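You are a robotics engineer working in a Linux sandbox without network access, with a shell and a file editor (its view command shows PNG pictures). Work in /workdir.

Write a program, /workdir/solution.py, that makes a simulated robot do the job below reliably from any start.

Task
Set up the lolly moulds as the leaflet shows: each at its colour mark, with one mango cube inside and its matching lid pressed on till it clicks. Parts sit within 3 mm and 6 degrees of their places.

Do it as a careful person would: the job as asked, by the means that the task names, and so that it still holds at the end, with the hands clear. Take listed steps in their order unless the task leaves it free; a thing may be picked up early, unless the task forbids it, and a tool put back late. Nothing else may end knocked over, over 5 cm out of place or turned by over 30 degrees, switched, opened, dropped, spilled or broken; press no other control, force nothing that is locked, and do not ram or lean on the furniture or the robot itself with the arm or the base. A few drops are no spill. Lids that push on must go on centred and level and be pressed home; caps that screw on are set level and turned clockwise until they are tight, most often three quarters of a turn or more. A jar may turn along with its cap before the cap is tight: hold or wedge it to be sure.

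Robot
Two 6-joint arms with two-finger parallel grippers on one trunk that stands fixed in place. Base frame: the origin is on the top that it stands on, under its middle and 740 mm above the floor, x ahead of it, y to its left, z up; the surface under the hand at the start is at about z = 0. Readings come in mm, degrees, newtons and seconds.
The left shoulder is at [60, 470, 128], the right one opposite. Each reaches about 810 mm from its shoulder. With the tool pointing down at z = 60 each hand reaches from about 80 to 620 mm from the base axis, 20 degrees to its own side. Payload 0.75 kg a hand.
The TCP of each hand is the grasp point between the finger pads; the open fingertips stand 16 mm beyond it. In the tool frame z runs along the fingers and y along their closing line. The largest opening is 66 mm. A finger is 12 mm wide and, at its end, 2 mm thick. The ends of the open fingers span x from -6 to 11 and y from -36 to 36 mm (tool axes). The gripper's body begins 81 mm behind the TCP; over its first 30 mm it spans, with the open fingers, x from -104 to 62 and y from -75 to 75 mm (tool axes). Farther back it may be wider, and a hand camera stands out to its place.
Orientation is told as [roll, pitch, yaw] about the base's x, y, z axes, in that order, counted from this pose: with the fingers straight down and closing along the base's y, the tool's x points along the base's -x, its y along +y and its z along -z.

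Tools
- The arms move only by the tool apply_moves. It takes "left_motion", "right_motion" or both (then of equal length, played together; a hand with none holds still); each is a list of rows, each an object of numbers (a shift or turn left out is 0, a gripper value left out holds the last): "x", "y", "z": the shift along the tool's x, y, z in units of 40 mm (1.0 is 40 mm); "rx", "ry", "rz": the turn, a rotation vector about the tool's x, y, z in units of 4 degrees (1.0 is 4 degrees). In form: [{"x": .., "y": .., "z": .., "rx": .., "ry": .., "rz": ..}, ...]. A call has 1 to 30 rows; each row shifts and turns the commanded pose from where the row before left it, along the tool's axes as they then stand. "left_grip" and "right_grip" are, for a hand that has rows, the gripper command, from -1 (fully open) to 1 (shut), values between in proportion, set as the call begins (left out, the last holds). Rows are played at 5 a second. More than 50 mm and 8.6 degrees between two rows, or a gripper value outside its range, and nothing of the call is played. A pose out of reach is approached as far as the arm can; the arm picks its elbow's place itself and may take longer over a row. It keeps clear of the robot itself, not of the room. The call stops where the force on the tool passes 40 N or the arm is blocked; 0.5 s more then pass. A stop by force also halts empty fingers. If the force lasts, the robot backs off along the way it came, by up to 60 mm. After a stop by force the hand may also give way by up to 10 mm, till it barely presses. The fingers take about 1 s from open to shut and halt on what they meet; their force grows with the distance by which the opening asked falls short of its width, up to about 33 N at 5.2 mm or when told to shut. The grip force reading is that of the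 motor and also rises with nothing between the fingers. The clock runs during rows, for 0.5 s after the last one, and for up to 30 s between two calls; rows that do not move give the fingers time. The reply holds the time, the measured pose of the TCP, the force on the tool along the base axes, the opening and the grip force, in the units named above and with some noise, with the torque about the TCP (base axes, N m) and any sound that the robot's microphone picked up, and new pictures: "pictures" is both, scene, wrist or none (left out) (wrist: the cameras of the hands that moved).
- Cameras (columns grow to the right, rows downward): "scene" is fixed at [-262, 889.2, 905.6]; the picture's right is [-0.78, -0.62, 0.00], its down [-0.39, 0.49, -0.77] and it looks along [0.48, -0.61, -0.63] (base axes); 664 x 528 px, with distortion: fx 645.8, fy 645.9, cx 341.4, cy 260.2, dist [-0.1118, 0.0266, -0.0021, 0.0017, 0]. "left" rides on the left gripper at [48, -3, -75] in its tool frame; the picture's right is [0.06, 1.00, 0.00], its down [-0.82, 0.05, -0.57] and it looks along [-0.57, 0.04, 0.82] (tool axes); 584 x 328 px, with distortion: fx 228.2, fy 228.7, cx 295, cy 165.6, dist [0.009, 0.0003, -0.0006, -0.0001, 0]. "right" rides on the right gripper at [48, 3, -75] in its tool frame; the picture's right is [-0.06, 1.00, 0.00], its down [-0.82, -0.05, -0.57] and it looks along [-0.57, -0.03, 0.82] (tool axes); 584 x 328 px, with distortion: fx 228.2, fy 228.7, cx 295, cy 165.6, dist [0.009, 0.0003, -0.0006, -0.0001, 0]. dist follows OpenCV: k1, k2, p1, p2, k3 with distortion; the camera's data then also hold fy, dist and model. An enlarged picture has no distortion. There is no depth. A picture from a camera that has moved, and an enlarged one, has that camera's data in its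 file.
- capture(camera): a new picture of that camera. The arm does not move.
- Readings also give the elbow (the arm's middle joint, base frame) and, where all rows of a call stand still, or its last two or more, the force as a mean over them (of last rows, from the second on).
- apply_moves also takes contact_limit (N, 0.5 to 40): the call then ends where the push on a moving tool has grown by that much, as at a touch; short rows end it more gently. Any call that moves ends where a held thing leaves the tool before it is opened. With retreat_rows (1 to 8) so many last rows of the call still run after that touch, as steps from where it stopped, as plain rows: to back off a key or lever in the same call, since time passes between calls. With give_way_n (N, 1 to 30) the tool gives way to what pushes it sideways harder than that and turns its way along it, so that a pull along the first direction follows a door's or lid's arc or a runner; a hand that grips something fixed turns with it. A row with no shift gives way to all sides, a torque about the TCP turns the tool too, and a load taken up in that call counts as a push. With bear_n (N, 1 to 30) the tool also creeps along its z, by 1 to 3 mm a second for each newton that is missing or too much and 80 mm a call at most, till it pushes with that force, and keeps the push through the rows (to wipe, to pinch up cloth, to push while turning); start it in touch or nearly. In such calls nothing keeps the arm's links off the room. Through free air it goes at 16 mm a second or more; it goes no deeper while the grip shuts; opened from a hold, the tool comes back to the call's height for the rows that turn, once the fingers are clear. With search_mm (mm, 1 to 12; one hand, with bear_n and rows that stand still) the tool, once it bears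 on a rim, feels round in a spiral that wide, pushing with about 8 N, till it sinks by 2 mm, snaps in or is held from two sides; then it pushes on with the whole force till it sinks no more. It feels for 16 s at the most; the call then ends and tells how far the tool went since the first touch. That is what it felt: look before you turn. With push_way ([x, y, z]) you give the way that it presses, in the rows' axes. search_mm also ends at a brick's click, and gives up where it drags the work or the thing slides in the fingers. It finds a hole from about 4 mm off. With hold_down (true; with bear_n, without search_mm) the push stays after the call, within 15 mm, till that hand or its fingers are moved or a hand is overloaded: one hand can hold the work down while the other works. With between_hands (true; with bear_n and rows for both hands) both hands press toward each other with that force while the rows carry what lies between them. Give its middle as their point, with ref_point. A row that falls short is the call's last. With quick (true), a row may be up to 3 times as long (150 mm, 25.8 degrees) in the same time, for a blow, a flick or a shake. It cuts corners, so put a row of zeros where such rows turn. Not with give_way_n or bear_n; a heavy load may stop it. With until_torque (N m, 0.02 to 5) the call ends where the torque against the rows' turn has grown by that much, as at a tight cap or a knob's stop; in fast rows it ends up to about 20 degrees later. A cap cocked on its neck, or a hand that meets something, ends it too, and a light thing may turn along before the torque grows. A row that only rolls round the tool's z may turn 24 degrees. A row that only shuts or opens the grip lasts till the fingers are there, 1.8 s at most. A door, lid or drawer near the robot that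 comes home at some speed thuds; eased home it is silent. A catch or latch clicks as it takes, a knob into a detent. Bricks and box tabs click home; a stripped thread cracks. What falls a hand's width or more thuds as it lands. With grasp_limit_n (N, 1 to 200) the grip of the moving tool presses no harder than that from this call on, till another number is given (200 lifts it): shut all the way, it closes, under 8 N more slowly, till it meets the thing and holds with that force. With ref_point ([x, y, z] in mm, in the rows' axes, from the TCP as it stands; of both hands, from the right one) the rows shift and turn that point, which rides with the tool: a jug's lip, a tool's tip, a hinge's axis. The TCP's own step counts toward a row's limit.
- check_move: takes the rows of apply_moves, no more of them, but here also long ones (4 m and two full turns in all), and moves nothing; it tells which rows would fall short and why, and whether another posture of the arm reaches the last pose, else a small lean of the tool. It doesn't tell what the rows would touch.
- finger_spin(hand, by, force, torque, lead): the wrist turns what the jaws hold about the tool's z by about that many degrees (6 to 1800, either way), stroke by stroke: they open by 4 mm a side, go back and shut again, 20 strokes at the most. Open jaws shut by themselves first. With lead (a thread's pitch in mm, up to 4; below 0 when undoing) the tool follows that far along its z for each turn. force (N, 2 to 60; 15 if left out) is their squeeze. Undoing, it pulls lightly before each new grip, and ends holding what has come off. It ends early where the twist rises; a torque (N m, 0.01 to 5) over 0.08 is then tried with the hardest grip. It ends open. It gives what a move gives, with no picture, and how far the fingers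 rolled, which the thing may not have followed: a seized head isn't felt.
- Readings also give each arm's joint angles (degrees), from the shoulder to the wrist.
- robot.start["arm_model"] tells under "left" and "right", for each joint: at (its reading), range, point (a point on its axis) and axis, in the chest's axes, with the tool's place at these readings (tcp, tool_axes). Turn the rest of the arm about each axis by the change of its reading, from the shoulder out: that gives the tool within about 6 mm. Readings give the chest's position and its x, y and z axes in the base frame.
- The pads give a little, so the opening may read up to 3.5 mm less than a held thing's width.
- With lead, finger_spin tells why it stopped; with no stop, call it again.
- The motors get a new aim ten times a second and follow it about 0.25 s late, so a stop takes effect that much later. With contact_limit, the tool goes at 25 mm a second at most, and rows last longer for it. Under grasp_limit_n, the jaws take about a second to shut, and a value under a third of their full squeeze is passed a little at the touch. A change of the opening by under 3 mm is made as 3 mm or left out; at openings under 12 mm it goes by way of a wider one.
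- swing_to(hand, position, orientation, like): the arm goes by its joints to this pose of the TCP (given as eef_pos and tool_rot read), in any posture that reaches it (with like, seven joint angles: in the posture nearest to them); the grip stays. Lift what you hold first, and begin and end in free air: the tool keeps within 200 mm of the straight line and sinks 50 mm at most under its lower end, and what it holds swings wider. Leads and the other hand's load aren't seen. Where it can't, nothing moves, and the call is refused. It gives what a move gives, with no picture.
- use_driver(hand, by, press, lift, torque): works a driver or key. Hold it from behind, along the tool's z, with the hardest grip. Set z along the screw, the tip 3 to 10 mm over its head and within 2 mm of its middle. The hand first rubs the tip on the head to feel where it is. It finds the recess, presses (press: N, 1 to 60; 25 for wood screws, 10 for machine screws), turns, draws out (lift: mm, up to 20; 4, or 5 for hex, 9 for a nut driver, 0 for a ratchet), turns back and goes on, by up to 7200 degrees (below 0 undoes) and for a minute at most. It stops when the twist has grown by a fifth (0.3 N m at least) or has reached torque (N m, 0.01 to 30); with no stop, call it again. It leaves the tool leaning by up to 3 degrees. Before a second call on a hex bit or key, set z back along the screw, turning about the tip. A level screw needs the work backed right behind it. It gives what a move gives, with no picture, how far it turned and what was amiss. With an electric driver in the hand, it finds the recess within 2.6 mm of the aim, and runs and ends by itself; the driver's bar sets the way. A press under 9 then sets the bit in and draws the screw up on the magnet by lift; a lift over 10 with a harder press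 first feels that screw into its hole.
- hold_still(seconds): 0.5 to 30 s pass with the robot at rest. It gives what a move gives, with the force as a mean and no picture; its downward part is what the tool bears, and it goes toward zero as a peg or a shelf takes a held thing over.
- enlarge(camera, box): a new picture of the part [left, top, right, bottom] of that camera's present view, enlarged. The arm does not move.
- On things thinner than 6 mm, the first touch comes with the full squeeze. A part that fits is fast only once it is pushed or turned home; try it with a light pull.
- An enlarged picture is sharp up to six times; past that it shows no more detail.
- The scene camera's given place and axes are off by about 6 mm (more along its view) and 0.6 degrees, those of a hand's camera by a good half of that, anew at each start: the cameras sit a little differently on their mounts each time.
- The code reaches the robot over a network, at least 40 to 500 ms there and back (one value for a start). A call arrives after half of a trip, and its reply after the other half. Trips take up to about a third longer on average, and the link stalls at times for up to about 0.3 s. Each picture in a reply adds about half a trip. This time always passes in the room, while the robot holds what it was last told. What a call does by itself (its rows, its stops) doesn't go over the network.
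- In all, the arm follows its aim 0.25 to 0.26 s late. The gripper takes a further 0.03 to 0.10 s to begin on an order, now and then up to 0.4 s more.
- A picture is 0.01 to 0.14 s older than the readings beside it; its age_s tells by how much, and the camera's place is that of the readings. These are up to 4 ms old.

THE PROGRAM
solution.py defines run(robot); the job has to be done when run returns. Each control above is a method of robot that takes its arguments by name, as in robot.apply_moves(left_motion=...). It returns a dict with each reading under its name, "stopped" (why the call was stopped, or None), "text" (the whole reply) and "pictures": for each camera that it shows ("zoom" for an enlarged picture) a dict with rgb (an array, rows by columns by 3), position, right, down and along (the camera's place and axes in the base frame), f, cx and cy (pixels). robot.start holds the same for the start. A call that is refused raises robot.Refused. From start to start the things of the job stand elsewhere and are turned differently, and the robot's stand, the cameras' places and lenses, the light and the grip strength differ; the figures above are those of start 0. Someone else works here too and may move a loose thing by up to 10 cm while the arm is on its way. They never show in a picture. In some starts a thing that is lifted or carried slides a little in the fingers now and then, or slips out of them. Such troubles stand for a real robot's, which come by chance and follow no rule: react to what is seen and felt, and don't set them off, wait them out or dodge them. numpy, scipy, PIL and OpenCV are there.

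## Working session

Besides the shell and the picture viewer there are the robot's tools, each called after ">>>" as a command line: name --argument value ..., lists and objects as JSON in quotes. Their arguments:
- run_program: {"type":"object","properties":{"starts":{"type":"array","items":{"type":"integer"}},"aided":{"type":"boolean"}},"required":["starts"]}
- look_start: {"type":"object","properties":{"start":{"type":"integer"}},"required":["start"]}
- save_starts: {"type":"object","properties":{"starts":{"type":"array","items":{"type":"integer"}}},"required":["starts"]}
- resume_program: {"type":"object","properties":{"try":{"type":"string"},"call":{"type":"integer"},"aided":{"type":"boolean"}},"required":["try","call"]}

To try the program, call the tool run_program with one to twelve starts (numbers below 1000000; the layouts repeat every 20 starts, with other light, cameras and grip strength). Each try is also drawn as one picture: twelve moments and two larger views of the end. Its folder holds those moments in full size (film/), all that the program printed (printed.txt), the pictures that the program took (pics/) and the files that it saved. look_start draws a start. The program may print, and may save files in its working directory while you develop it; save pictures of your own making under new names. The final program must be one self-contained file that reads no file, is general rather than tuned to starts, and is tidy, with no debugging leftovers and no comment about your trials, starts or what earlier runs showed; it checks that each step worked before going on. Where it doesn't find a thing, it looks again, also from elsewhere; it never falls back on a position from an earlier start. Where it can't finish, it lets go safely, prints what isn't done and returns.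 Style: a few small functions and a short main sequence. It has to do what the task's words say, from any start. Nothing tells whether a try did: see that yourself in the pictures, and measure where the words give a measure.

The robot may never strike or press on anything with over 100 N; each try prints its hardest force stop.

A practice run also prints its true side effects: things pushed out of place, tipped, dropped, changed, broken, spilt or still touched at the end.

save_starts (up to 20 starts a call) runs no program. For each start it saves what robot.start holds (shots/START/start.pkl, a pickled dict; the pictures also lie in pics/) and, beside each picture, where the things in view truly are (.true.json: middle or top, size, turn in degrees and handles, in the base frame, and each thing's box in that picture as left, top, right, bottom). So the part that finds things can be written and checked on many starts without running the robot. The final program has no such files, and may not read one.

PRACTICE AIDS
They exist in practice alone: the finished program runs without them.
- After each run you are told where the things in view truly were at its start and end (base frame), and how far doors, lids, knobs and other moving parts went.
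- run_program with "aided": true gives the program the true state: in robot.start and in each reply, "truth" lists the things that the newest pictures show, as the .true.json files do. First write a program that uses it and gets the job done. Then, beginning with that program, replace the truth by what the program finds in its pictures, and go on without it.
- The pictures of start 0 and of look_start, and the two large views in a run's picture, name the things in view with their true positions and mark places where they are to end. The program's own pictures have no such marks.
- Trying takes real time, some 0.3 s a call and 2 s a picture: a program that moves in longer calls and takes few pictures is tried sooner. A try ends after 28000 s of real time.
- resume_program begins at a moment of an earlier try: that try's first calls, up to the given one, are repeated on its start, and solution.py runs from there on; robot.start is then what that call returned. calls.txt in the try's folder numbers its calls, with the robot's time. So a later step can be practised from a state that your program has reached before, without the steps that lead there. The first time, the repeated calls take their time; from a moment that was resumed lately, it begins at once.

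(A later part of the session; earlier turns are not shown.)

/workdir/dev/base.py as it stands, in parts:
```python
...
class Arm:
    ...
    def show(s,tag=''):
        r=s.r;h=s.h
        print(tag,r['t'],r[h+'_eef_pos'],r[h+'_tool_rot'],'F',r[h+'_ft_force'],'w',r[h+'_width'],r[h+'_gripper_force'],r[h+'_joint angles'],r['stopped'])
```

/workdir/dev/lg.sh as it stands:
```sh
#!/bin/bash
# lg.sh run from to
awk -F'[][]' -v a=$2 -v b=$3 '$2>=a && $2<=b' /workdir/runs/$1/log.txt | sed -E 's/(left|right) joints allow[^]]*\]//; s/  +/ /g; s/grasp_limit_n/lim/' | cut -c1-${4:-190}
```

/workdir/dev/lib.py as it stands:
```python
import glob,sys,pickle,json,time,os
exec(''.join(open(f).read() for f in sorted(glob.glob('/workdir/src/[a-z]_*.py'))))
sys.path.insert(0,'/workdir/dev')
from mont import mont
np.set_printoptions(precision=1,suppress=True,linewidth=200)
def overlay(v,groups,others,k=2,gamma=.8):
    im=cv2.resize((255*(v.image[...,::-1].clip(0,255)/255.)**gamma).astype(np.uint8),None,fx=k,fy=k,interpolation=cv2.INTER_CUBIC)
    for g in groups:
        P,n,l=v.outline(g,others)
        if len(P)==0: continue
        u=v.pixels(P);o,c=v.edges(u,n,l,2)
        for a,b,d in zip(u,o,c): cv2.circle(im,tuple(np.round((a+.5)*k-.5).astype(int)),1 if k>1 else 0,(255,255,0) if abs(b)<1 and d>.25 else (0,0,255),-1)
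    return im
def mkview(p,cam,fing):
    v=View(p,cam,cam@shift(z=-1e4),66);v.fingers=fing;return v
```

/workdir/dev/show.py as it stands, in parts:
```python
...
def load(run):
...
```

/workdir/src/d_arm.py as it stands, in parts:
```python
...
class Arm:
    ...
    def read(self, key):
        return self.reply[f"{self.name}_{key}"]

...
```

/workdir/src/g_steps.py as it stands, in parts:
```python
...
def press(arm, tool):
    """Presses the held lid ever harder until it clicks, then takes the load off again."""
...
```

```bash
cd /workdir; cat > /tmp/t1.py <<'E'
import sys
src=open('/workdir/dev/show.py').read().split("if __name__")[0]; exec(src)
np.set_printoptions(precision=1,suppress=True,linewidth=200)
D=load('020_start28')
print(D['views'][102]['truth'][0])
for k in (101,102,103,104,112,113,114,115,164,165,169):
    d=D['views'][k]
    bel=(d['tool']@d['in_hand']) if d['in_hand'] is not None else None
    print(k,d['call'],'believed lid origin',None if bel is None else bel[:3,3])
    for t in d['truth']:
        c=np.array(t['centre'])
        if 'stand' in t['name'] or (abs(c[0]-375)<80 and abs(c[1]-45)<120 and 'cube' not in t['name']) or (bel is not None and norm(c-bel[:3,3])<25): print('    ',t['name'],c,t.get('yaw'),t.get('size'))
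E
python3 /tmp/t1.py | cut -c1-400 | head -120; python3 dev/show.py 020_start28 2 0.6 102 103 113 114 115 165
```

```text
{'name': 'lolly stand', 'centre': [375.0, 45.0, 26.0], 'size': [224.0, 140.0, 52.0], 'yaw': 81.0, 'tilt': 0, 'foot_top_z': [0.0, 52.0]}
101 572 believed lid origin [322.7 -18.2 129.4]
     lolly stand [375.  45.  26.] 81.0 [224.0, 140.0, 52.0]
     lolly mould [329. -19.  48.] -121.0 [48.0, 48.0, 82.0]
     lolly mould [398. -29.  48.] -131.0 [48.0, 48.0, 82.0]
     lolly mould [342.  51.  48.] -101.0 [48.0, 48.0, 82.0]
     lolly mould [410.  39.  48.] 147.0 [48.0, 48.0, 82.0]
     lolly mould [422. 109.  48.] -130.0 [48.0, 48.0, 82.0]
     lolly mould [351. 121.  48.] -130.0 [48.0, 48.0, 82.0]
102 575 believed lid origin [414.  114.6 133.6]
     lolly stand [375.  45.  26.] 81.0 [224.0, 140.0, 52.0]
     lolly mould [329. -19.  48.] -121.0 [48.0, 48.0, 82.0]
     lolly mould [398. -29.  48.] -131.0 [48.0, 48.0, 82.0]
     lolly mould [342.  51.  48.] -101.0 [48.0, 48.0, 82.0]
     lolly mould [410.  39.  48.] 147.0 [48.0, 48.0, 82.0]
     lolly mould [422. 109.  48.] -130.0 [48.0, 48.0, 82.0]
     lolly mould [351. 121.  48.] -130.0 [48.0, 48.0, 82.0]
103 883 believed lid origin [411.2 113.  137.1]
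     lolly stand [375.  45.  26.] 81.0 [224.0, 140.0, 52.0]
     lolly mould [329. -19.  48.] -121.0 [48.0, 48.0, 82.0]
     lolly mould [398. -29.  48.] -131.0 [48.0, 48.0, 82.0]
     lolly mould [342.  51.  48.] -101.0 [48.0, 48.0, 82.0]
     lolly mould [410.  39.  48.] 147.0 [48.0, 48.0, 82.0]
     lolly mould [420. 108.  48.] -122.0 [48.0, 48.0, 82.0]
     lolly mould [351. 120.  48.] -130.0 [48.0, 48.0, 82.0]
104 1055 believed lid origin None
     lolly stand [375.  45.  26.] 81.0 [224.0, 140.0, 52.0]
     lolly mould [328. -19.  48.] -121.0 [48.0, 48.0, 82.0]
     lolly mould [398. -29.  48.] -131.0 [48.0, 48.0, 82.0]
     lolly mould [342.  51.  48.] -100.0 [48.0, 48.0, 82.0]
     lolly mould [409.  39.  48.] 147.0 [48.0, 48.0, 82.0]
     lolly mould [421. 108.  48.] -116.0 [48.0, 48.0, 82.0]
     lolly mould [351. 120.  48.] -130.0 [48.0, 48.0, 82.0]
112 1153 believed lid origin [ 327.  -364.8   92.1]
     lolly stand [375.  45.  26.] 81.0 [224.0, 140.0, 52.0]
     lolly mould [328. -19.  48.] -121.0 [48.0, 48.0, 82.0]
     lolly mould [398. -29.  48.] -131.0 [48.0, 48.0, 82.0]
     lolly mould [342.  51.  48.] -100.0 [48.0, 48.0, 82.0]
     lolly mould [409.  39.  48.] 147.0 [48.0, 48.0, 82.0]
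     lolly mould [421. 108.  48.] -116.0 [48.0, 48.0, 82.0]
     lolly mould [353. 119.  48.] -132.0 [48.0, 48.0, 82.0]
113 1158 believed lid origin [401.8  36.2 125.3]
     lolly stand [375.  45.  26.] 81.0 [224.0, 140.0, 52.0]
     lolly mould [328. -19.  48.] -121.0 [48.0, 48.0, 82.0]
     lolly mould [398. -29.  48.] -131.0 [48.0, 48.0, 82.0]
     lolly mould [342.  51.  48.] -100.0 [48.0, 48.0, 82.0]
     lolly mould [409.  39.  48.] 147.0 [48.0, 48.0, 82.0]
     lolly mould [421. 108.  48.] -116.0 [48.0, 48.0, 82.0]
     lolly mould [353. 119.  48.] -132.0 [48.0, 48.0, 82.0]
114 1436 believed lid origin [403.   40.9 141.9]
     lolly stand [375.  45.  26.] 81.0 [224.0, 140.0, 52.0]
     lolly mould [328. -19.  48.] -121.0 [48.0, 48.0, 82.0]
     lolly mould [398. -29.  48.] -131.0 [48.0, 48.0, 82.0]
     lolly mould [341.  51.  48.] -100.0 [48.0, 48.0, 82.0]
     lolly mould [409.  40.  48.] 141.0 [48.0, 48.0, 82.0]
     lolly mould [421. 108.  48.] -116.0 [48.0, 48.0, 82.0]
     lolly mould [352. 119.  48.] -132.0 [48.0, 48.0, 82.0]
115 1766 believed lid origin None
     lolly stand [374.  45.  26.] 81.0 [224.0, 140.0, 52.0]
     lolly mould [327. -19.  48.] -121.0 [48.0, 48.0, 82.0]
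     lolly mould [397. -29.  48.] -131.0 [48.0, 48.0, 82.0]
     lolly mould [340.  51.  48.] -100.0 [48.0, 48.0, 82.0]
     lolly mould [408.  38.  48.] 144.0 [48.0, 48.0, 82.0]
     lolly mould [420. 107.  48.] -116.0 [48.0, 48.0, 82.0]
     lolly mould [352. 119.  48.] -132.0 [48.0, 48.0, 82.0]
164 1942 believed lid origin [ 414.6 -350.    90.7]
     lolly stand [374.  45.  26.] 81.0 [224.0, 140.0, 52.0]
     lolly mould [327. -19.  48.] -121.0 [48.0, 48.0, 82.0]
     lolly mould [397. -29.  48.] -131.0 [48.0, 48.0, 82.0]
     lolly mould [340.  51.  48.] -100.0 [48.0, 48.0, 82.0]
     lolly mould [408.  38.  48.] 144.0 [48.0, 48.0, 82.0]
     lolly mould [420. 107.  48.] -116.0 [48.0, 48.0, 82.0]
     lolly mould [352. 119.  48.] -132.0 [48.0, 48.0, 82.0]
     stick lid [ 421. -355.   98.] -84.0 [54.0, 54.0, 85.0]
165 1947 believed lid origin [402.4  34.3 132.8]
     lolly stand [374.  45.  26.] 81.0 [224.0, 140.0, 52.0]
     lolly mould [327. -19.  48.] -121.0 [48.0, 48.0, 82.0]
     lolly mould [397. -29.  48.] -131.0 [48.0, 48.0, 82.0]
     lolly mould [340.  51.  48.] -100.0 [48.0, 48.0, 82.0]
     lolly mould [408.  39.  48.] 144.0 [48.0, 48.0, 82.0]
     lolly mould [420. 107.  48.] -116.0 [48.0, 48.0, 82.0]
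     lolly mould [352. 119.  48.] -132.0 [48.0, 48.0, 82.0]
     stick lid [407.  34. 139.] 80.0 [54.0, 54.0, 85.0]
169 1984 believed lid origin None
     lolly stand [374.  45.  26.] 81.0 [224.0, 140.0, 52.0]
     lolly mould [327. -19.  48.] -121.0 [48.0, 48.0, 82.0]
     lolly mould [397. -30.  48.] -131.0 [48.0, 48.0, 82.0]
     lolly mould [340.  51.  48.] -100.0 [48.0, 48.0, 82.0]
     lolly mould [408.  38.  48.] 144.0 [48.0, 48.0, 82.0]
     lolly mould [420. 107.  48.] -116.0 [48.0, 48.0, 82.0]
     lolly mould [351. 119.  48.] -133.0 [48.0, 48.0, 82.0]
```

View /tmp/z.png

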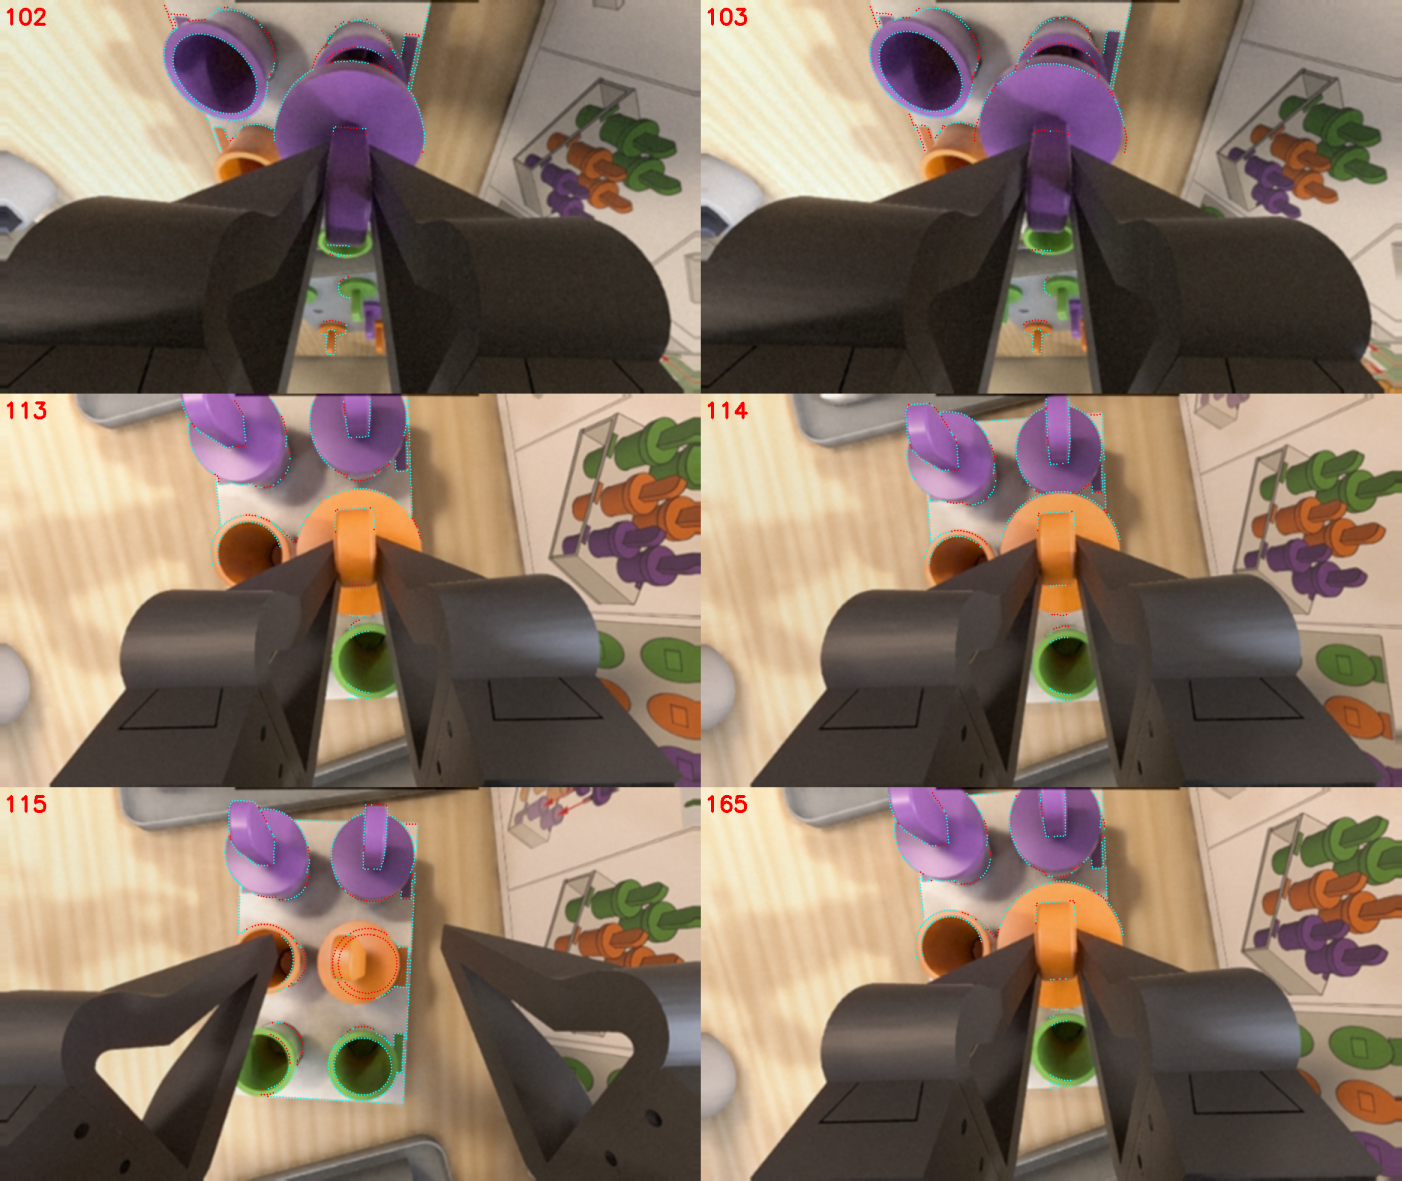

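```bash
cd /workdir; cat > dev/touches.py <<'E'
import sys,glob,re,numpy as np
np.set_printoptions(precision=1,suppress=True,linewidth=220)
for r in sorted(glob.glob(f'/workdir/runs/{sys.argv[1]}*')):
    T=[];print(r.split('/')[-1])
    for l in open(r+'/log.txt'):
        m=re.match(r'\[\d+\] touched \[(.*)\]',l)
        if m: T.append(np.array(m[1].split(),float))
        m=re.match(r'\[(\d+)\] feel \((\w+) <\[(.*)\] az(\S+) t(\S+)>\) -> (\w+)',l)
        if m:
            T=np.array(T);az=np.radians(float(m[4]));R=np.array([[np.cos(az),np.sin(az)],[-np.sin(az),np.cos(az)]])
            print(f'   {m[1]:>5} {m[2][0]} az{m[4]:>4} t{m[5]:>3} {m[6][0]} n{len(T):2d} end{T[-1]} inTool{R@T[-1,:2]} z:',' '.join(f'{z:.0f}' for z in T[:,2]));T=[]
E
python3 dev/touches.py 020
```

```text
020_start20
     693 r az  56 t 42 T n13 end[ 2.5 -0.8 -1.5] inTool[ 0.7 -2.5] z: 2 2 2 2 2 2 2 2 2 2 2 2 -2
     736 r az  55 t 34 T n 1 end[ 0.9 -0.1 -1.5] inTool[ 0.4 -0.8] z: -2
     778 r az  56 t 24 T n 1 end[ 0.9  0.4 -0.3] inTool[ 0.8 -0.5] z: -0
     823 r az  56 t 24 T n 1 end[ 1.   0.7 -0.7] inTool[ 1.1 -0.4] z: -1
     864 r az  56 t  0 T n 1 end[0.6 0.7 0. ] inTool[ 0.9 -0.1] z: 0
     933 r az  56 t  0 T n 4 end[-0.2 -0.5  0.6] inTool[-0.5 -0.1] z: 4 4 4 1
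020_start25
     866 r az 177 t 15 F n30 end[-1.9 -1.5  3.4] inTool[1.8 1.6] z: 4 4 4 4 4 4 4 3 3 6 7 3 6 7 3 6 7 3 4 6 3 7 6 6 3 3 3 7 3 3
     939 r az 177 t 15 T n 4 end[ 0.6  1.9 -0.2] inTool[-0.5 -1.9] z: 4 4 3 -0
     984 r az  -3 t  0 T n 1 end[ 0.2 -0.1  1.1] inTool[ 0.2 -0.1] z: 1
    1022 r az  -1 t  0 T n 1 end[0.6 0.4 0.6] inTool[0.6 0.4] z: 1
    1096 r az  -1 t  0 T n 5 end[0.7 2.2 1.9] inTool[0.7 2.2] z: 3 5 6 6 2
    1136 r az  -2 t  0 T n 1 end[ 0.6  0.8 -0.1] inTool[0.6 0.8] z: -0
    1180 r az  -2 t  0 T n 1 end[ 0.6  0.6 -0.5] inTool[0.6 0.6] z: -0
020_start26
     594 r az  31 t  1 T n 2 end[ 0.4 -0.8  0.1] inTool[-0.1 -0.9] z: 4 0
     637 r az  31 t  1 T n 1 end[0.9 1.  0.7] inTool[1.3 0.4] z: 1
     790 r az  32 t  1 T n12 end[-0.   0.2  3. ] inTool[0.1 0.2] z: 3 3 7 3 4 3 3 3 3 3 7 3
     849 r az  31 t  0 T n 3 end[0.1 0.9 1.8] inTool[0.5 0.7] z: 2 6 2
     891 r az  31 t  0 T n 1 end[0.1 1.3 0.7] inTool[0.8 1.1] z: 1
     930 r az  31 t  0 T n 1 end[0.7 0.9 0.7] inTool[1.1 0.4] z: 1
020_start27
     804 r az  -5 t 34 T n24 end[0.2 0.8 1.9] inTool[0.1 0.8] z: 3 2 2 2 2 2 6 2 2 6 6 6 2 2 2 2 2 2 2 2 2 2 5 2
     898 r az 174 t 30 T n 5 end[-0.6  0.9 -1.5] inTool[ 0.7 -0.8] z: 2 2 1 2 -2
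    1022 r az  -5 t 12 T n10 end[ 0.3 -0.7  3.5] inTool[ 0.4 -0.7] z: 4 4 3 7 3 3 4 7 6 4
    1154 r az 175 t 15 T n 9 end[0.6 2.2 0.4] inTool[-0.4 -2.2] z: 4 4 4 4 4 4 4 2 0
    1218 r az  -6 t  0 T n 4 end[-1.   0.1  0.8] inTool[-1. -0.] z: 5 4 4 1
    1281 r az  -5 t  0 T n 3 end[0.8 1.3 2.2] inTool[0.7 1.4] z: 2 6 2
020_start28
     879 l az -99 t 12 F n30 end[-1.4  1.5  9.1] inTool[-1.3 -1.6] z: 4 4 4 4 4 10 10 9 9 9 9 9 9 9 9 9 9 10 10 9 9 10 10 9 9 9 9 9 9 9
    1045 l az-100 t 12 T n15 end[ 1.4 -2.5  6.6] inTool[2.2 1.8] z: 10 10 11 10 10 10 10 10 10 10 10 10 10 10 7
    1126 r az  81 t 34 T n 4 end[ 0.7 -0.6  0.2] inTool[-0.5 -0.8] z: 1 4 4 0
    1432 r az -99 t 30 F n30 end[ 1.  -1.6  8.3] inTool[1.4 1.2] z: 13 13 13 13 12 12 9 9 9 9 9 9 9 13 13 13 13 13 12 12 9 13 13 13 13 12 12 12 12 8
    1760 r az-100 t 30 F n30 end[-3.5  2.3  9.1] inTool[-1.7 -3.8] z: 5 6 5 5 6 5 6 6 6 5 8 5 9 5 6 5 5 5 5 9 5 4 6 5 5 5 8 5 8 9
    2159 r az  81 t 12 T n 1 end[ 0.7  0.6 -1.1] inTool[ 0.7 -0.6] z: -1
    2364 r az  81 t 24 T n 1 end[0.  0.8 0.6] inTool[0.8 0.1] z: 1
    2572 r az  81 t  0 T n 2 end[ 0.1 -0.3  1.1] inTool[-0.3 -0.1] z: 5 1
    2815 l az-101 t 12 T n 6 end[ 0.2 -1.2  2.6] inTool[1.1 0.4] z: 6 6 5 6 6 3
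020_start29
     642 r az -88 t 15 T n10 end[0.9 0.8 0.2] inTool[-0.8  0.9] z: 4 4 4 3 4 4 4 3 4 0
     683 r az  92 t 12 T n 1 end[0.4 0.4 0.5] inTool[ 0.4 -0.4] z: 0
     740 r az  93 t  1 T n 2 end[ 0.5  0.1 -1.1] inTool[ 0.1 -0.5] z: 2 -1
     792 r az  93 t  0 T n 2 end[0.1 0.4 0.3] inTool[ 0.4 -0.1] z: 4 0
     836 r az  92 t  0 T n 1 end[ 0.6 -0.   0.2] inTool[-0.  -0.6] z: 0
     884 r az  92 t  0 T n 2 end[-0.2 -0.4  0.4] inTool[-0.4  0.2] z: 3 0
020_start33
     590 r az 133 t  0 T n 5 end[-1.   1.9  1.7] inTool[ 2.1 -0.6] z: 2 6 5 5 2
     666 r az 132 t  1 T n 5 end[-0.5  1.4  1.3] inTool[ 1.4 -0.6] z: 5 5 5 5 1
     795 r az 131 t  0 T n11 end[-1.   3.5  0.3] inTool[ 3.3 -1.5] z: 4 4 4 4 4 4 4 4 4 4 0
     891 r az 133 t  1 T n 7 end[-1.5 -0.6  1. ] inTool[0.6 1.5] z: 1 5 5 5 5 4 1
    1146 r az 132 t  0 T n26 end[-2.6  1.5 -0.8] inTool[2.9 0.9] z: 4 4 4 4 4 4 4 3 4 4 3 4 3 3 3 3 3 3 3 4 3 3 3 3 3 -1
    1433 r az 132 t  1 F n30 end[-0.7  3.3  3.8] inTool[ 2.9 -1.7] z: 4 4 4 4 4 4 4 4 4 4 4 4 4 4 4 4 3 4 4 4 4 4 3 4 4 3 3 3 3 4
    1545 r az 132 t  1 T n10 end[-2.4  0.2  0.6] inTool[1.8 1.6] z: 5 5 5 5 4 4 5 5 4 1
020_start35
     695 r az  96 t 34 T n15 end[-0.4  3.2 -1.3] inTool[3.2 0.1] z: 3 3 3 3 2 3 3 2 3 3 2 2 3 2 -1
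     899 r az  96 t 24 T n14 end[-1.5  0.9 -0. ] inTool[1.1 1.4] z: 3 3 3 3 4 3 3 4 3 3 3 3 3 -0
     954 r az -83 t 30 T n 2 end[-1.2  0.7  0.3] inTool[-0.8 -1.1] z: 4 0
    1000 r az  96 t 12 T n 1 end[ 0.1  2.5 -0.7] inTool[ 2.5 -0.4] z: -1
    1096 r az  97 t 12 T n 6 end[-0.9  1.1  2.4] inTool[1.2 0.8] z: 6 6 6 6 6 2
    1218 r az  96 t  0 T n10 end[1.6 0.9 1.3] inTool[ 0.7 -1.7] z: 5 5 5 5 5 5 4 5 4 1
020_start36
     618 r az  97 t  0 T n 2 end[-0.6 -0.2  0.6] inTool[-0.1  0.6] z: 4 1
     671 r az  97 t 12 T n 2 end[-0.1 -0.3  1.4] inTool[-0.3  0.1] z: 5 1
     731 r az  97 t  0 T n 3 end[-0.4  0.2  0.5] inTool[0.2 0.4] z: 4 4 0
     875 r az  97 t  0 T n13 end[ 1.3 -1.7 -1.3] inTool[-1.8 -1.1] z: 4 4 4 4 4 4 3 3 4 3 3 3 -1
     949 r az  96 t  0 T n 5 end[ 0.1 -1.5  0.8] inTool[-1.5  0.1] z: 5 5 5 5 1
     999 r az  97 t  0 T n 2 end[ 0.6 -1.3  0.3] inTool[-1.4 -0.4] z: 4 0
020_start39
     629 r az 123 t  1 T n 9 end[ 1.9 -0.8  0.6] inTool[-1.7 -1.2] z: 4 4 4 4 4 4 4 4 1
     727 r az 124 t  0 T n 7 end[-0.1 -1.3 -1. ] inTool[-1.   0.8] z: 2 3 2 2 2 2 -1
    1018 r az 123 t  0 T n27 end[ 1.3  2.1 -0.4] inTool[ 1.1 -2.2] z: 4 4 4 4 4 4 4 4 4 4 4 3 5 4 4 3 4 3 3 3 4 4 4 2 3 2 -0
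    1089 r az 123 t  0 T n 4 end[ 1.6  0.9 -0.9] inTool[-0.1 -1.8] z: 3 3 3 -1
    1187 r az 124 t  0 T n 8 end[1.4 1.2 1.6] inTool[ 0.2 -1.8] z: 6 5 5 5 5 4 5 2
    1264 r az 123 t  1 T n 6 end[-0.5 -1.   0.2] inTool[-0.6  1. ] z: 4 4 4 4 3 0
020_start41
     533 l az -19 t 50 T n 2 end[ 0.8 -0.9  0.5] inTool[ 1.  -0.6] z: 3 0
     623 l az -18 t 12 T n 2 end[0.2 0.1 0.1] inTool[0.2 0.2] z: 4 0
     727 l az -19 t  0 T n 3 end[-0.4 -1.  -0.4] inTool[-0.1 -1.1] z: 2 0 -0
     773 r az -20 t 12 T n 1 end[0.2 0.2 0.4] inTool[0.1 0.3] z: 0
     814 r az -19 t  0 T n 1 end[0.6 0.6 1. ] inTool[0.4 0.8] z: 1
     884 r az -20 t  0 T n 5 end[0.3 0.9 1.5] inTool[-0.   0.9] z: 2 2 2 6 2
020_start42
     592 r az  14 t 34 T n 5 end[0.  1.  0.7] inTool[0.2 1. ] z: 1 4 5 4 1
     699 r az  14 t 24 T n 6 end[1.5 0.6 1.2] inTool[1.6 0.2] z: 1 1 1 5 5 1
     740 r az  15 t 24 T n 1 end[0.2 0.7 0.6] inTool[0.4 0.6] z: 1
     813 r az-165 t  0 T n 3 end[ 0.4  0.2 -1.3] inTool[-0.4 -0.1] z: 3 3 -1
     855 r az-165 t  0 T n 1 end[0.8 0.6 0.6] inTool[-0.9 -0.4] z: 1
     946 r az  15 t  0 T n 5 end[0.3 1.1 1.7] inTool[0.6 1. ] z: 2 2 2 5 2
```

```bash
cd /workdir; f(){ dev/lg.sh $1 $2 $3 120 | grep -v -E "^\[[0-9]+\] [lr] n" | sed -E 's/^\[[0-9]+\] touched /t/; s/<[^>]*>//g' | tr '\n' ' ' | fold -w 250; echo; echo; }; f 020_start25 575 945; f 020_start26 660 795; f 020_start27 575 810;  dev/lg.sh 020_start26 786 796 150; dev/lg.sh 020_start27 1018 1028 150;  dev/lg.sh 020_start25 935 945 150
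```

```text
t[-0.3 0.9 3.8] 9.9 t[ 0.4 -0.2 3.8] 9.8 t[-2. -0.1 3.9] 8.8 t[-0.1 -1.6 3.9] 8.8 t[ 1.3 -2.1 2.9] 9.4 t[-0.6 1.6 3.3] 2.6 t[ 1.3 -0.7 5.9] 13.5 t[-2.4 -1.5 6.7] 8.7 t[1.2 2.3 3.3] 12.3 t[-1.6 -1.4 6.5] 10.4 t[-2.5 0.9 6.7] 12.1 t[2.4 0.4 2.9] 14.4 t
[-1.2 1.4 6.4] 9.1 t[-2. -2.8 6.6] 11.2 t[ 2.3 -0.4 3.1] 8.7 t[-0.7 -2.8 4.2] 7.6 t[0.1 3.6 6.4] 14.0 t[-0.7 1.8 2.8] 13.8 t[-0.6 0.9 7. ] 10.9 t[-2.2 3. 6.4] 9.8 t[-0.1 0. 6.1] 10.2 t[ 0.8 -1.9 3.1] 10.3 t[2. 0.5 3.2] 8.8 t[ 1.9 -1.5 2.9] 8.5 t[2.1 
2.2 6.7] 11.2 t[-1.5 -1.7 3.1] 4.1 t[-1.9 -1.5 3.4] 3.0 [866] feel (right ) -> False [866] put (right  H70,35,p,0) -> False [869] let_go (right) -> None [872] look 92 right  [872] stand True [-0.1 0.6 -0.5] 0.08 [872] check (lid H70,35,p,0 False) -> 
True [872] next_place (H70,35,p,0) -> H70,35,p,0 [875] look 93 right  [875] update ~plid@[395. -23. 97.][-0.6 -0.4 4. ] [875] approach (lid H70,35,p,0) -> (right plid@[395. -23. 97.]   [879] look 94 right  [887] look 95 right  [887] held True moved i
n tool axes [2.6 0.7 1. ] [-0.1 -0. -0.3] [887] take (right plid@[395. -26. 135.]  ) -> True [890] look 96 right  [890] stand True [ 0.2 -0.5 0.5] -0.12 [890] held True moved in tool axes [ 0.1 0. -0.4] [-0. 0.1 -0. ] [891] aim (right H70,35,p,0) -> 
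 t[1.2 0.5 4. ] 11.1 t[ 0.4 -0.3 3.7] 5.1 t[-1.5 -0.1 3.3] 9.6 t[ 0.6 1.9 -0.2] 11.4 [939] feel (right ) -> True [943] press (right ) -> True [943] put (right  H70,35,p,0) -> True 

[664] look 111 right  [664] held True moved in tool axes [-2.4 0.7 -0.9] [-0. -0.1 -0.1] [664] take (right olid@[ 250. -523. 105.]  ) -> True [668] look 112 right  [668] stand True [ 1.7 -0.5 -0.5] 0.7 [668] held True moved in tool axes [-0.1 -0.1 3.
2] [ 0. -0. -0.] [669] aim (right H0,-35,o,0) ->  t[0.5 1.4 3.3] 13.2 t[ 0.1 -0.3 3.3] 10.5 t[-0.6 0.6 7.3] 9.6 t[0.8 0.9 3.2] 16.7 t[ 0.6 -0. 3.5] 8.7 t[0.6 0.9 3.1] 12.5 t[0.9 0.8 3.2] 15.0 t[1.1 1.4 3.2] 11.7 t[0.2 0.5 3.2] 9.7 t[0.5 0.8 3.4] 10.0
 t[-1.4 -0.6 7. ] 12.7 t[-0. 0.2 3. ] 12.0 [790] feel (right ) -> True [794] press (right ) -> True [794] put (right  H0,-35,o,0) -> True 

t[0.9 0.1 2.1] 12.3 t[0.5 1.2 2.3] 12.3 t[-1.5 -0.8 2.4] 6.6 t[0.3 1. 6.1] 9.1 t[-0.2 1.2 2.4] 8.6 t[ 2.2 -0.2 2.3] 10.0 t[-2. 1.4 6.2] 9.0 t[-1.6 1.1 5.8] 13.5 t[-1.7 2.2 5.9] 9.0 t[0.1 0.4 2.2] 8.6 t[0.2 0.7 1.9] 14.2 t[0.6 0.9 2.3] 11.3 t[-0.1 0.8
 2.3] 5.1 t[0.4 0.6 2.2] 9.8 t[-0.2 -0.1 2.1] 3.5 t[0.5 0.9 2.3] 12.4 t[0.2 0.5 2.2] 10.2 t[-0.2 0. 2.3] 8.8 t[-0.1 0.6 2.2] 10.2 t[ 0.5 -0.1 5.4] 12.7 t[0.2 0.8 1.9] 11.3 [804] feel (right ) -> True [808] press (right ) -> True [808] put (right  H70
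,35,p,0) -> True 

[786] r n3 d[ 1.7 -0.2 5.5] r[-0.1 0. -0.1] F[ 5.8 11. 0.6] w10.8/33.1 
[787] r n2 d[-0.6 -0.3 3.4] r[ 0.1 -0. 0. ] F[ 7.2 11.5 2.6] w10.8/33.2 
[788] r n4 d[-0.6 -0.3 3.3] r[ 0.1 -0.1 0.1] F[-1.6 -2.5 5.9] w10.8/33.0 
[789] r n2 d[-0.4 -0.2 3.1] r[ 0.2 -0.1 0.2] F[-3.6 -5.9 8.5] w10.8/32.4 
[790] r n1 d[-0. 0.2 3. ] r[ 0.2 -0.2 0.1] F[-3.9 -4.5 12. ] w10.8/33.0 
[790] touched [-0. 0.2 3. ] 12.0
[790] feel (right <[250.2 -81.9 117.5] az32 t1>) -> True
[791] r n1 d[0.1 0.9 3. ] r[ 0.4 -0.2 0. ] F[-3.8 -7.9 11.8] w10.8/32.7 
[792] r n2 d[0.1 1. 2.7] r[ 0.3 -0.1 0. ] F[-4.9 -7.6 18.6] w10.8/32.5 
[793] r n2 d[0.3 0.4 1.8] r[ 0.2 0.1 -0.2] F[-2.1 -1.6 26.8] w10.8/33.1 heard: snap
[794] r n7 d[0.5 0.6 2.3] r[ 0.1 0. -0.1] F[-2.4 -2.5 -1.5] w10.8/32.6 
[794] press (right <[250.2 -81.9 117.5] az32 t1>) -> True
[794] put (right <[250.2 -81.9 117.5] az32 t1> H0,-35,o,0) -> True
[795] r n4 <[250.9 -80.9 120.2] az31 t0> F[-2.1 -1.8 -2. ] w24.8/0.0 g25 
[796] r n3 <[251.1 -80.3 148.7] az31 t1> F[ 1. 0.9 -4.8] w24.8/0.0 
[1018] r n2 d[ 0. -0.1 8.6] r[0.1 0. 0.2] F[7.2 9.1 3.2] w10.9/33.0 
[1019] r n1 d[ 0.4 -1.9 5.5] r[-0.3 -0.1 -0.2] F[ 7.8 11.1 2.4] w10.9/32.9 
[1020] r n5 d[0.7 0.1 3.5] r[ 0.1 -0.1 -0.2] F[-2.8 -4. 6.6] w10.9/33.1 
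[1021] r n1 d[ 0.7 -0. 3.4] r[-0.1 0. -0.2] F[1. 2.3 8.4] w10.9/33.1 
[1022] r n3 d[ 0.3 -0.7 3.5] r[ 0.3 -0.3 0.2] F[ 9.2 14.3 9. ] w10.9/32.5 
[1022] touched [ 0.3 -0.7 3.5] 9.0
[1022] feel (right <[422.9 -58.5 113.5] az-5 t12>) -> True
[1023] r n4 d[ 0.4 -0.7 3.1] r[ 0.4 -0.4 0.2] F[ 7.4 9.9 18.4] w10.9/32.7 
[1024] r n1 d[ 0.3 -0.9 3. ] r[ 0.3 -0.5 0.2] F[ 5.9 8.8 18.7] w10.9/32.6 
[1025] r n3 d[-0. -1.4 1.9] r[ 0.2 -0.4 0.2] F[ 8.5 10.3 27. ] w10.9/33.0 heard: snap
[1026] r n10 d[ 0.8 -0.1 6.4] r[ 0.4 -0.4 0.5] F[-4.7 -7.6 -5.5] w10.9/32.5 
[1026] press (right <[422.9 -58.5 113.5] az-5 t12>) -> True
[1026] put (right <[422.9 -58.5 113.5] az-5 t12> H70,-35,p,0) -> True
[1027] r n4 <[424.3 -58.5 120.4] az-5 t13> F[ 1.9 3. -1.7] w24.8/0.1 g25 
[1028] r n3 <[424.2 -59.4 149.1] az-5 t13> F[ 1.7 3.2 -4.7] w24.8/0.0 
[935] r n1 d[0.3 0.3 1.2] r[-0.2 -0.2 -0.4] F[ 9.7 17.3 1.9] w10.8/33.0 
[936] r n1 d[0.5 1.2 0.6] r[ 0.2 -0.4 -0.2] F[11.3 18.5 2.5] w10.8/32.9 
[937] r n5 d[-0.4 1.2 0.3] r[0.2 0.1 0.1] F[ -8.9 -16.3 -0.3] w10.8/33.3 
[938] r n2 d[-0.2 1.3 0.3] r[0.2 0.1 0.1] F[ 0. -0.5 5.4] w10.8/33.1 
[939] r n1 d[ 0.6 1.9 -0.2] r[ 0.2 -0.2 0.2] F[ 7. 10.9 11.4] w10.8/32.6 
[939] touched [ 0.6 1.9 -0.2] 11.4
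[939] feel (right <[391.5 -21.2 115.2] az177 t15>) -> True
[940] r n1 d[ 0.6 1.9 -0.2] r[ 0.2 -0.6 -0. ] F[ 3.5 5.1 12.4] w10.8/32.6 
[941] r n3 d[-0. 1.3 -0.7] r[ 0.2 -0.5 -0. ] F[ 7.5 10.4 19.3] w10.8/32.8 
[942] r n3 d[-0.2 0.7 -1.4] r[ 0.2 -0.5 -0.2] F[ 3.5 5.5 26. ] w10.8/32.8 heard: snap
[943] r n10 d[-0.3 0.9 -0.9] r[ 0.1 -0.3 0. ] F[ 4.6 4.8 -2.7] w10.8/32.8 
[943] press (right <[391.5 -21.2 115.2] az177 t15>) -> True
[943] put (right <[391.5 -21.2 115.2] az177 t15> H70,35,p,0) -> True
[944] r n4 <[390. -19.3 114.8] az177 t15> F[ 5.7 8.6 -0.5] w24.7/0.2 g25 
[945] r n3 <[389.5 -19.8 141.8] az178 t15> F[-0.4 0.2 -6.2] w24.7/0.0 
```

```bash
cd /workdir; cat > dev/fitfeel.py <<'E'
import sys,glob,re,numpy as np
from scipy.optimize import minimize
np.set_printoptions(precision=2,suppress=True,linewidth=220)
S=[]
for r in sorted(glob.glob('/workdir/runs/02*')):
    T=[]
    for l in open(r+'/log.txt'):
        m=re.match(r'\[\d+\] touched \[(.*)\]',l)
        if m: T.append(np.array(m[1].split(),float))
        m=re.match(r'\[(\d+)\] feel .* -> (\w+)',l)
        if m: S.append((r[-11:],int(m[1]),m[2]=='True',np.array(T)));T=[]
L=[]
for r,c,ok,T in S:
    z=T[:,2].copy()
    if r.endswith('020_start28') and c==879: z[5:]-=5.5
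    if ok: lo=z[-1]
    elif np.ptp(z)>3: lo=np.percentile(z,15)
    else: lo=np.median(z)-3.9
    L.append((T[:,:2],z<lo+1.9,lo,z-lo))
lo=np.array([l[2] for l in L]);print('lo',np.percentile(lo,[2,10,25,50,75,90,98]))
d=np.concatenate([l[3][~l[1]] for l in L]);print('rim',np.percentile(d,[2,10,25,50,75,90,98]))
g=np.arange(-7,7.1,.35);G=np.stack(np.meshgrid(g,g),-1).reshape(-1,2)
def nll(p,stick):
    s,r,k,top,mx,my,nu,st=p
    pr=(1+((G-(mx,my))**2).sum(1)/s**2)**-nu;pr/=pr.sum();t=0
    for xy,sunk,_,_ in L:
        f=min(top,.999)*np.exp(-(np.linalg.norm(G[:,None]-xy,axis=2)/abs(r))**k)
        if stick: f=np.where(np.r_[False,sunk[:-1]],f+(1-f)*np.clip(st,0,.99),f)
        t-=np.log(pr@np.where(sunk,f,1-f).prod(1)+1e-300)
    return t
print('old',nll([3,1.2,4,.9,0,0,4,0],0))
for stick in (0,1):
    r=minimize(nll,[3,1.6,2,.8,0,0,4,.3],args=(stick,),method='Powell',options=dict(xtol=.02,ftol=1e-4));print(r.fun,r.x)
for p in ([4,1.6,2,.9,0,0,4,0],[4,2,2,.8,0,0,4,0],[5,1.8,2,.8,0,0,4,0],[4.5,1.5,1.5,.9,0,0,4,0]): print(p,nll(p,0))
E
python3 dev/fitfeel.py; grep -h "heard: snap" runs/0{1[4-9],20}*/log.txt | sed -E 's/.*F\[ *(\S+) +(\S+) +(\S+)\].*/\3/' | sort -n | awk '{a[NR]=$1} END{print NR, a[1],a[int(NR/4)],a[int(NR/2)],a[int(NR*.75)],a[int(NR*.95)],a[NR]}'
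```

```text
lo [-1.5  -1.04 -0.1   0.5   1.2   2.28  5.82]
rim [2.7 3.1 3.4 3.7 4.  4.3 4.9]
old 561.1330135800115
nan [nan nan nan nan nan nan nan nan]
nan [nan nan nan nan nan nan nan nan]
[4, 1.6, 2, 0.9, 0, 0, 4, 0] 308.69457624291675
[4, 2, 2, 0.8, 0, 0, 4, 0] 290.61356202781184
[5, 1.8, 2, 0.8, 0, 0, 4, 0] 311.51157228337524
[4.5, 1.5, 1.5, 0.9, 0, 0, 4, 0] 316.30548302946005
205 -4.4 3.3 18.3 22.9 30.1 33.7/workdir/dev/fitfeel.py:29: RuntimeWarning: invalid value encountered in log
  t-=np.log(pr@np.where(sunk,f,1-f).prod(1)+1e-300)
```

```bash
cd /workdir; python3 - <<'E'
s=open('dev/fitfeel.py').read()
s=s[:s.index("for stick in (0,1)")]+'''
for stick in (0,1):
    r=minimize(nll,[3,1.8,2,.8,0,0,4,.3],args=(stick,),method='L-BFGS-B',bounds=[(1,10),(.5,5),(1,5),(.2,.99),(-2,2),(-2,2),(2,10),(0,.9)]);print(r.fun,r.x)
'''
open('dev/fitfeel.py','w').write(s)
E
python3 dev/fitfeel.py; grep -h "press.*False" runs/0{1[4-9],20}*/log.txt | wc -l;  grep -h "press.*True" runs/0{1[4-9],20}*/log.txt | wc -l
```

```text
lo [-1.5  -1.04 -0.1   0.5   1.2   2.28  5.82]
rim [2.7 3.1 3.4 3.7 4.  4.3 4.9]
old 561.1330135800115
261.29433018631244 [ 9.59  3.27  3.73  0.87  0.4   0.7  10.    0.3 ]
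260.7947199053494 [ 9.39  3.22  3.33  0.85  0.45  0.75 10.    0.2 ]
65
205
```

```bash
cd /workdir; cat > /tmp/t2.py <<'E'
s=open('/workdir/dev/fitfeel.py').read(); exec(s[:s.index("g=np.arange")])
import cv2
ims=[]
for (r,c,ok,T),(xy,sunk,lo,d) in zip(S,L):
    if len(T)<9: continue
    im=np.full((260,260,3),255,np.uint8)
    for k in range(1,5): cv2.circle(im,(130,130),k*30,(210,210,210),1)
    for i,(p,s) in enumerate(zip(xy,sunk)):
        q=(int(130+30*p[0]),int(130-30*p[1]));cv2.circle(im,q,6,(0,160,0) if s else (0,0,255),-1);cv2.putText(im,str(i),(q[0]+6,q[1]),0,.35,(0,0,0),1)
    cv2.putText(im,f'{r[-2:]} {c}',(3,14),0,.5,(0,0,0),1);cv2.rectangle(im,(0,0),(259,259),(0,0,0));ims.append(im)
while len(ims)%6: ims.append(ims[0]*0)
cv2.imwrite('/tmp/z.png',np.vstack([np.hstack(ims[i:i+6]) for i in range(0,len(ims),6)]))
E
python3 /tmp/t2.py; for r in 014 015 016 017 018 019 020; do echo $r $(cat runs/$r*/log.txt | grep -c "press.*False"); done
```

```text
lo [-1.5  -1.04 -0.1   0.5   1.2   2.28  5.82]
rim [2.7 3.1 3.4 3.7 4.  4.3 4.9]
014 55
015 0
016 10
017 0
018 0
019 0
020 0cat: 'runs/015*/log.txt': No such file or directory
cat: 'runs/017*/log.txt': No such file or directory
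cat: 'runs/018*/log.txt': No such file or directory
cat: 'runs/019*/log.txt': No such file or directory
```

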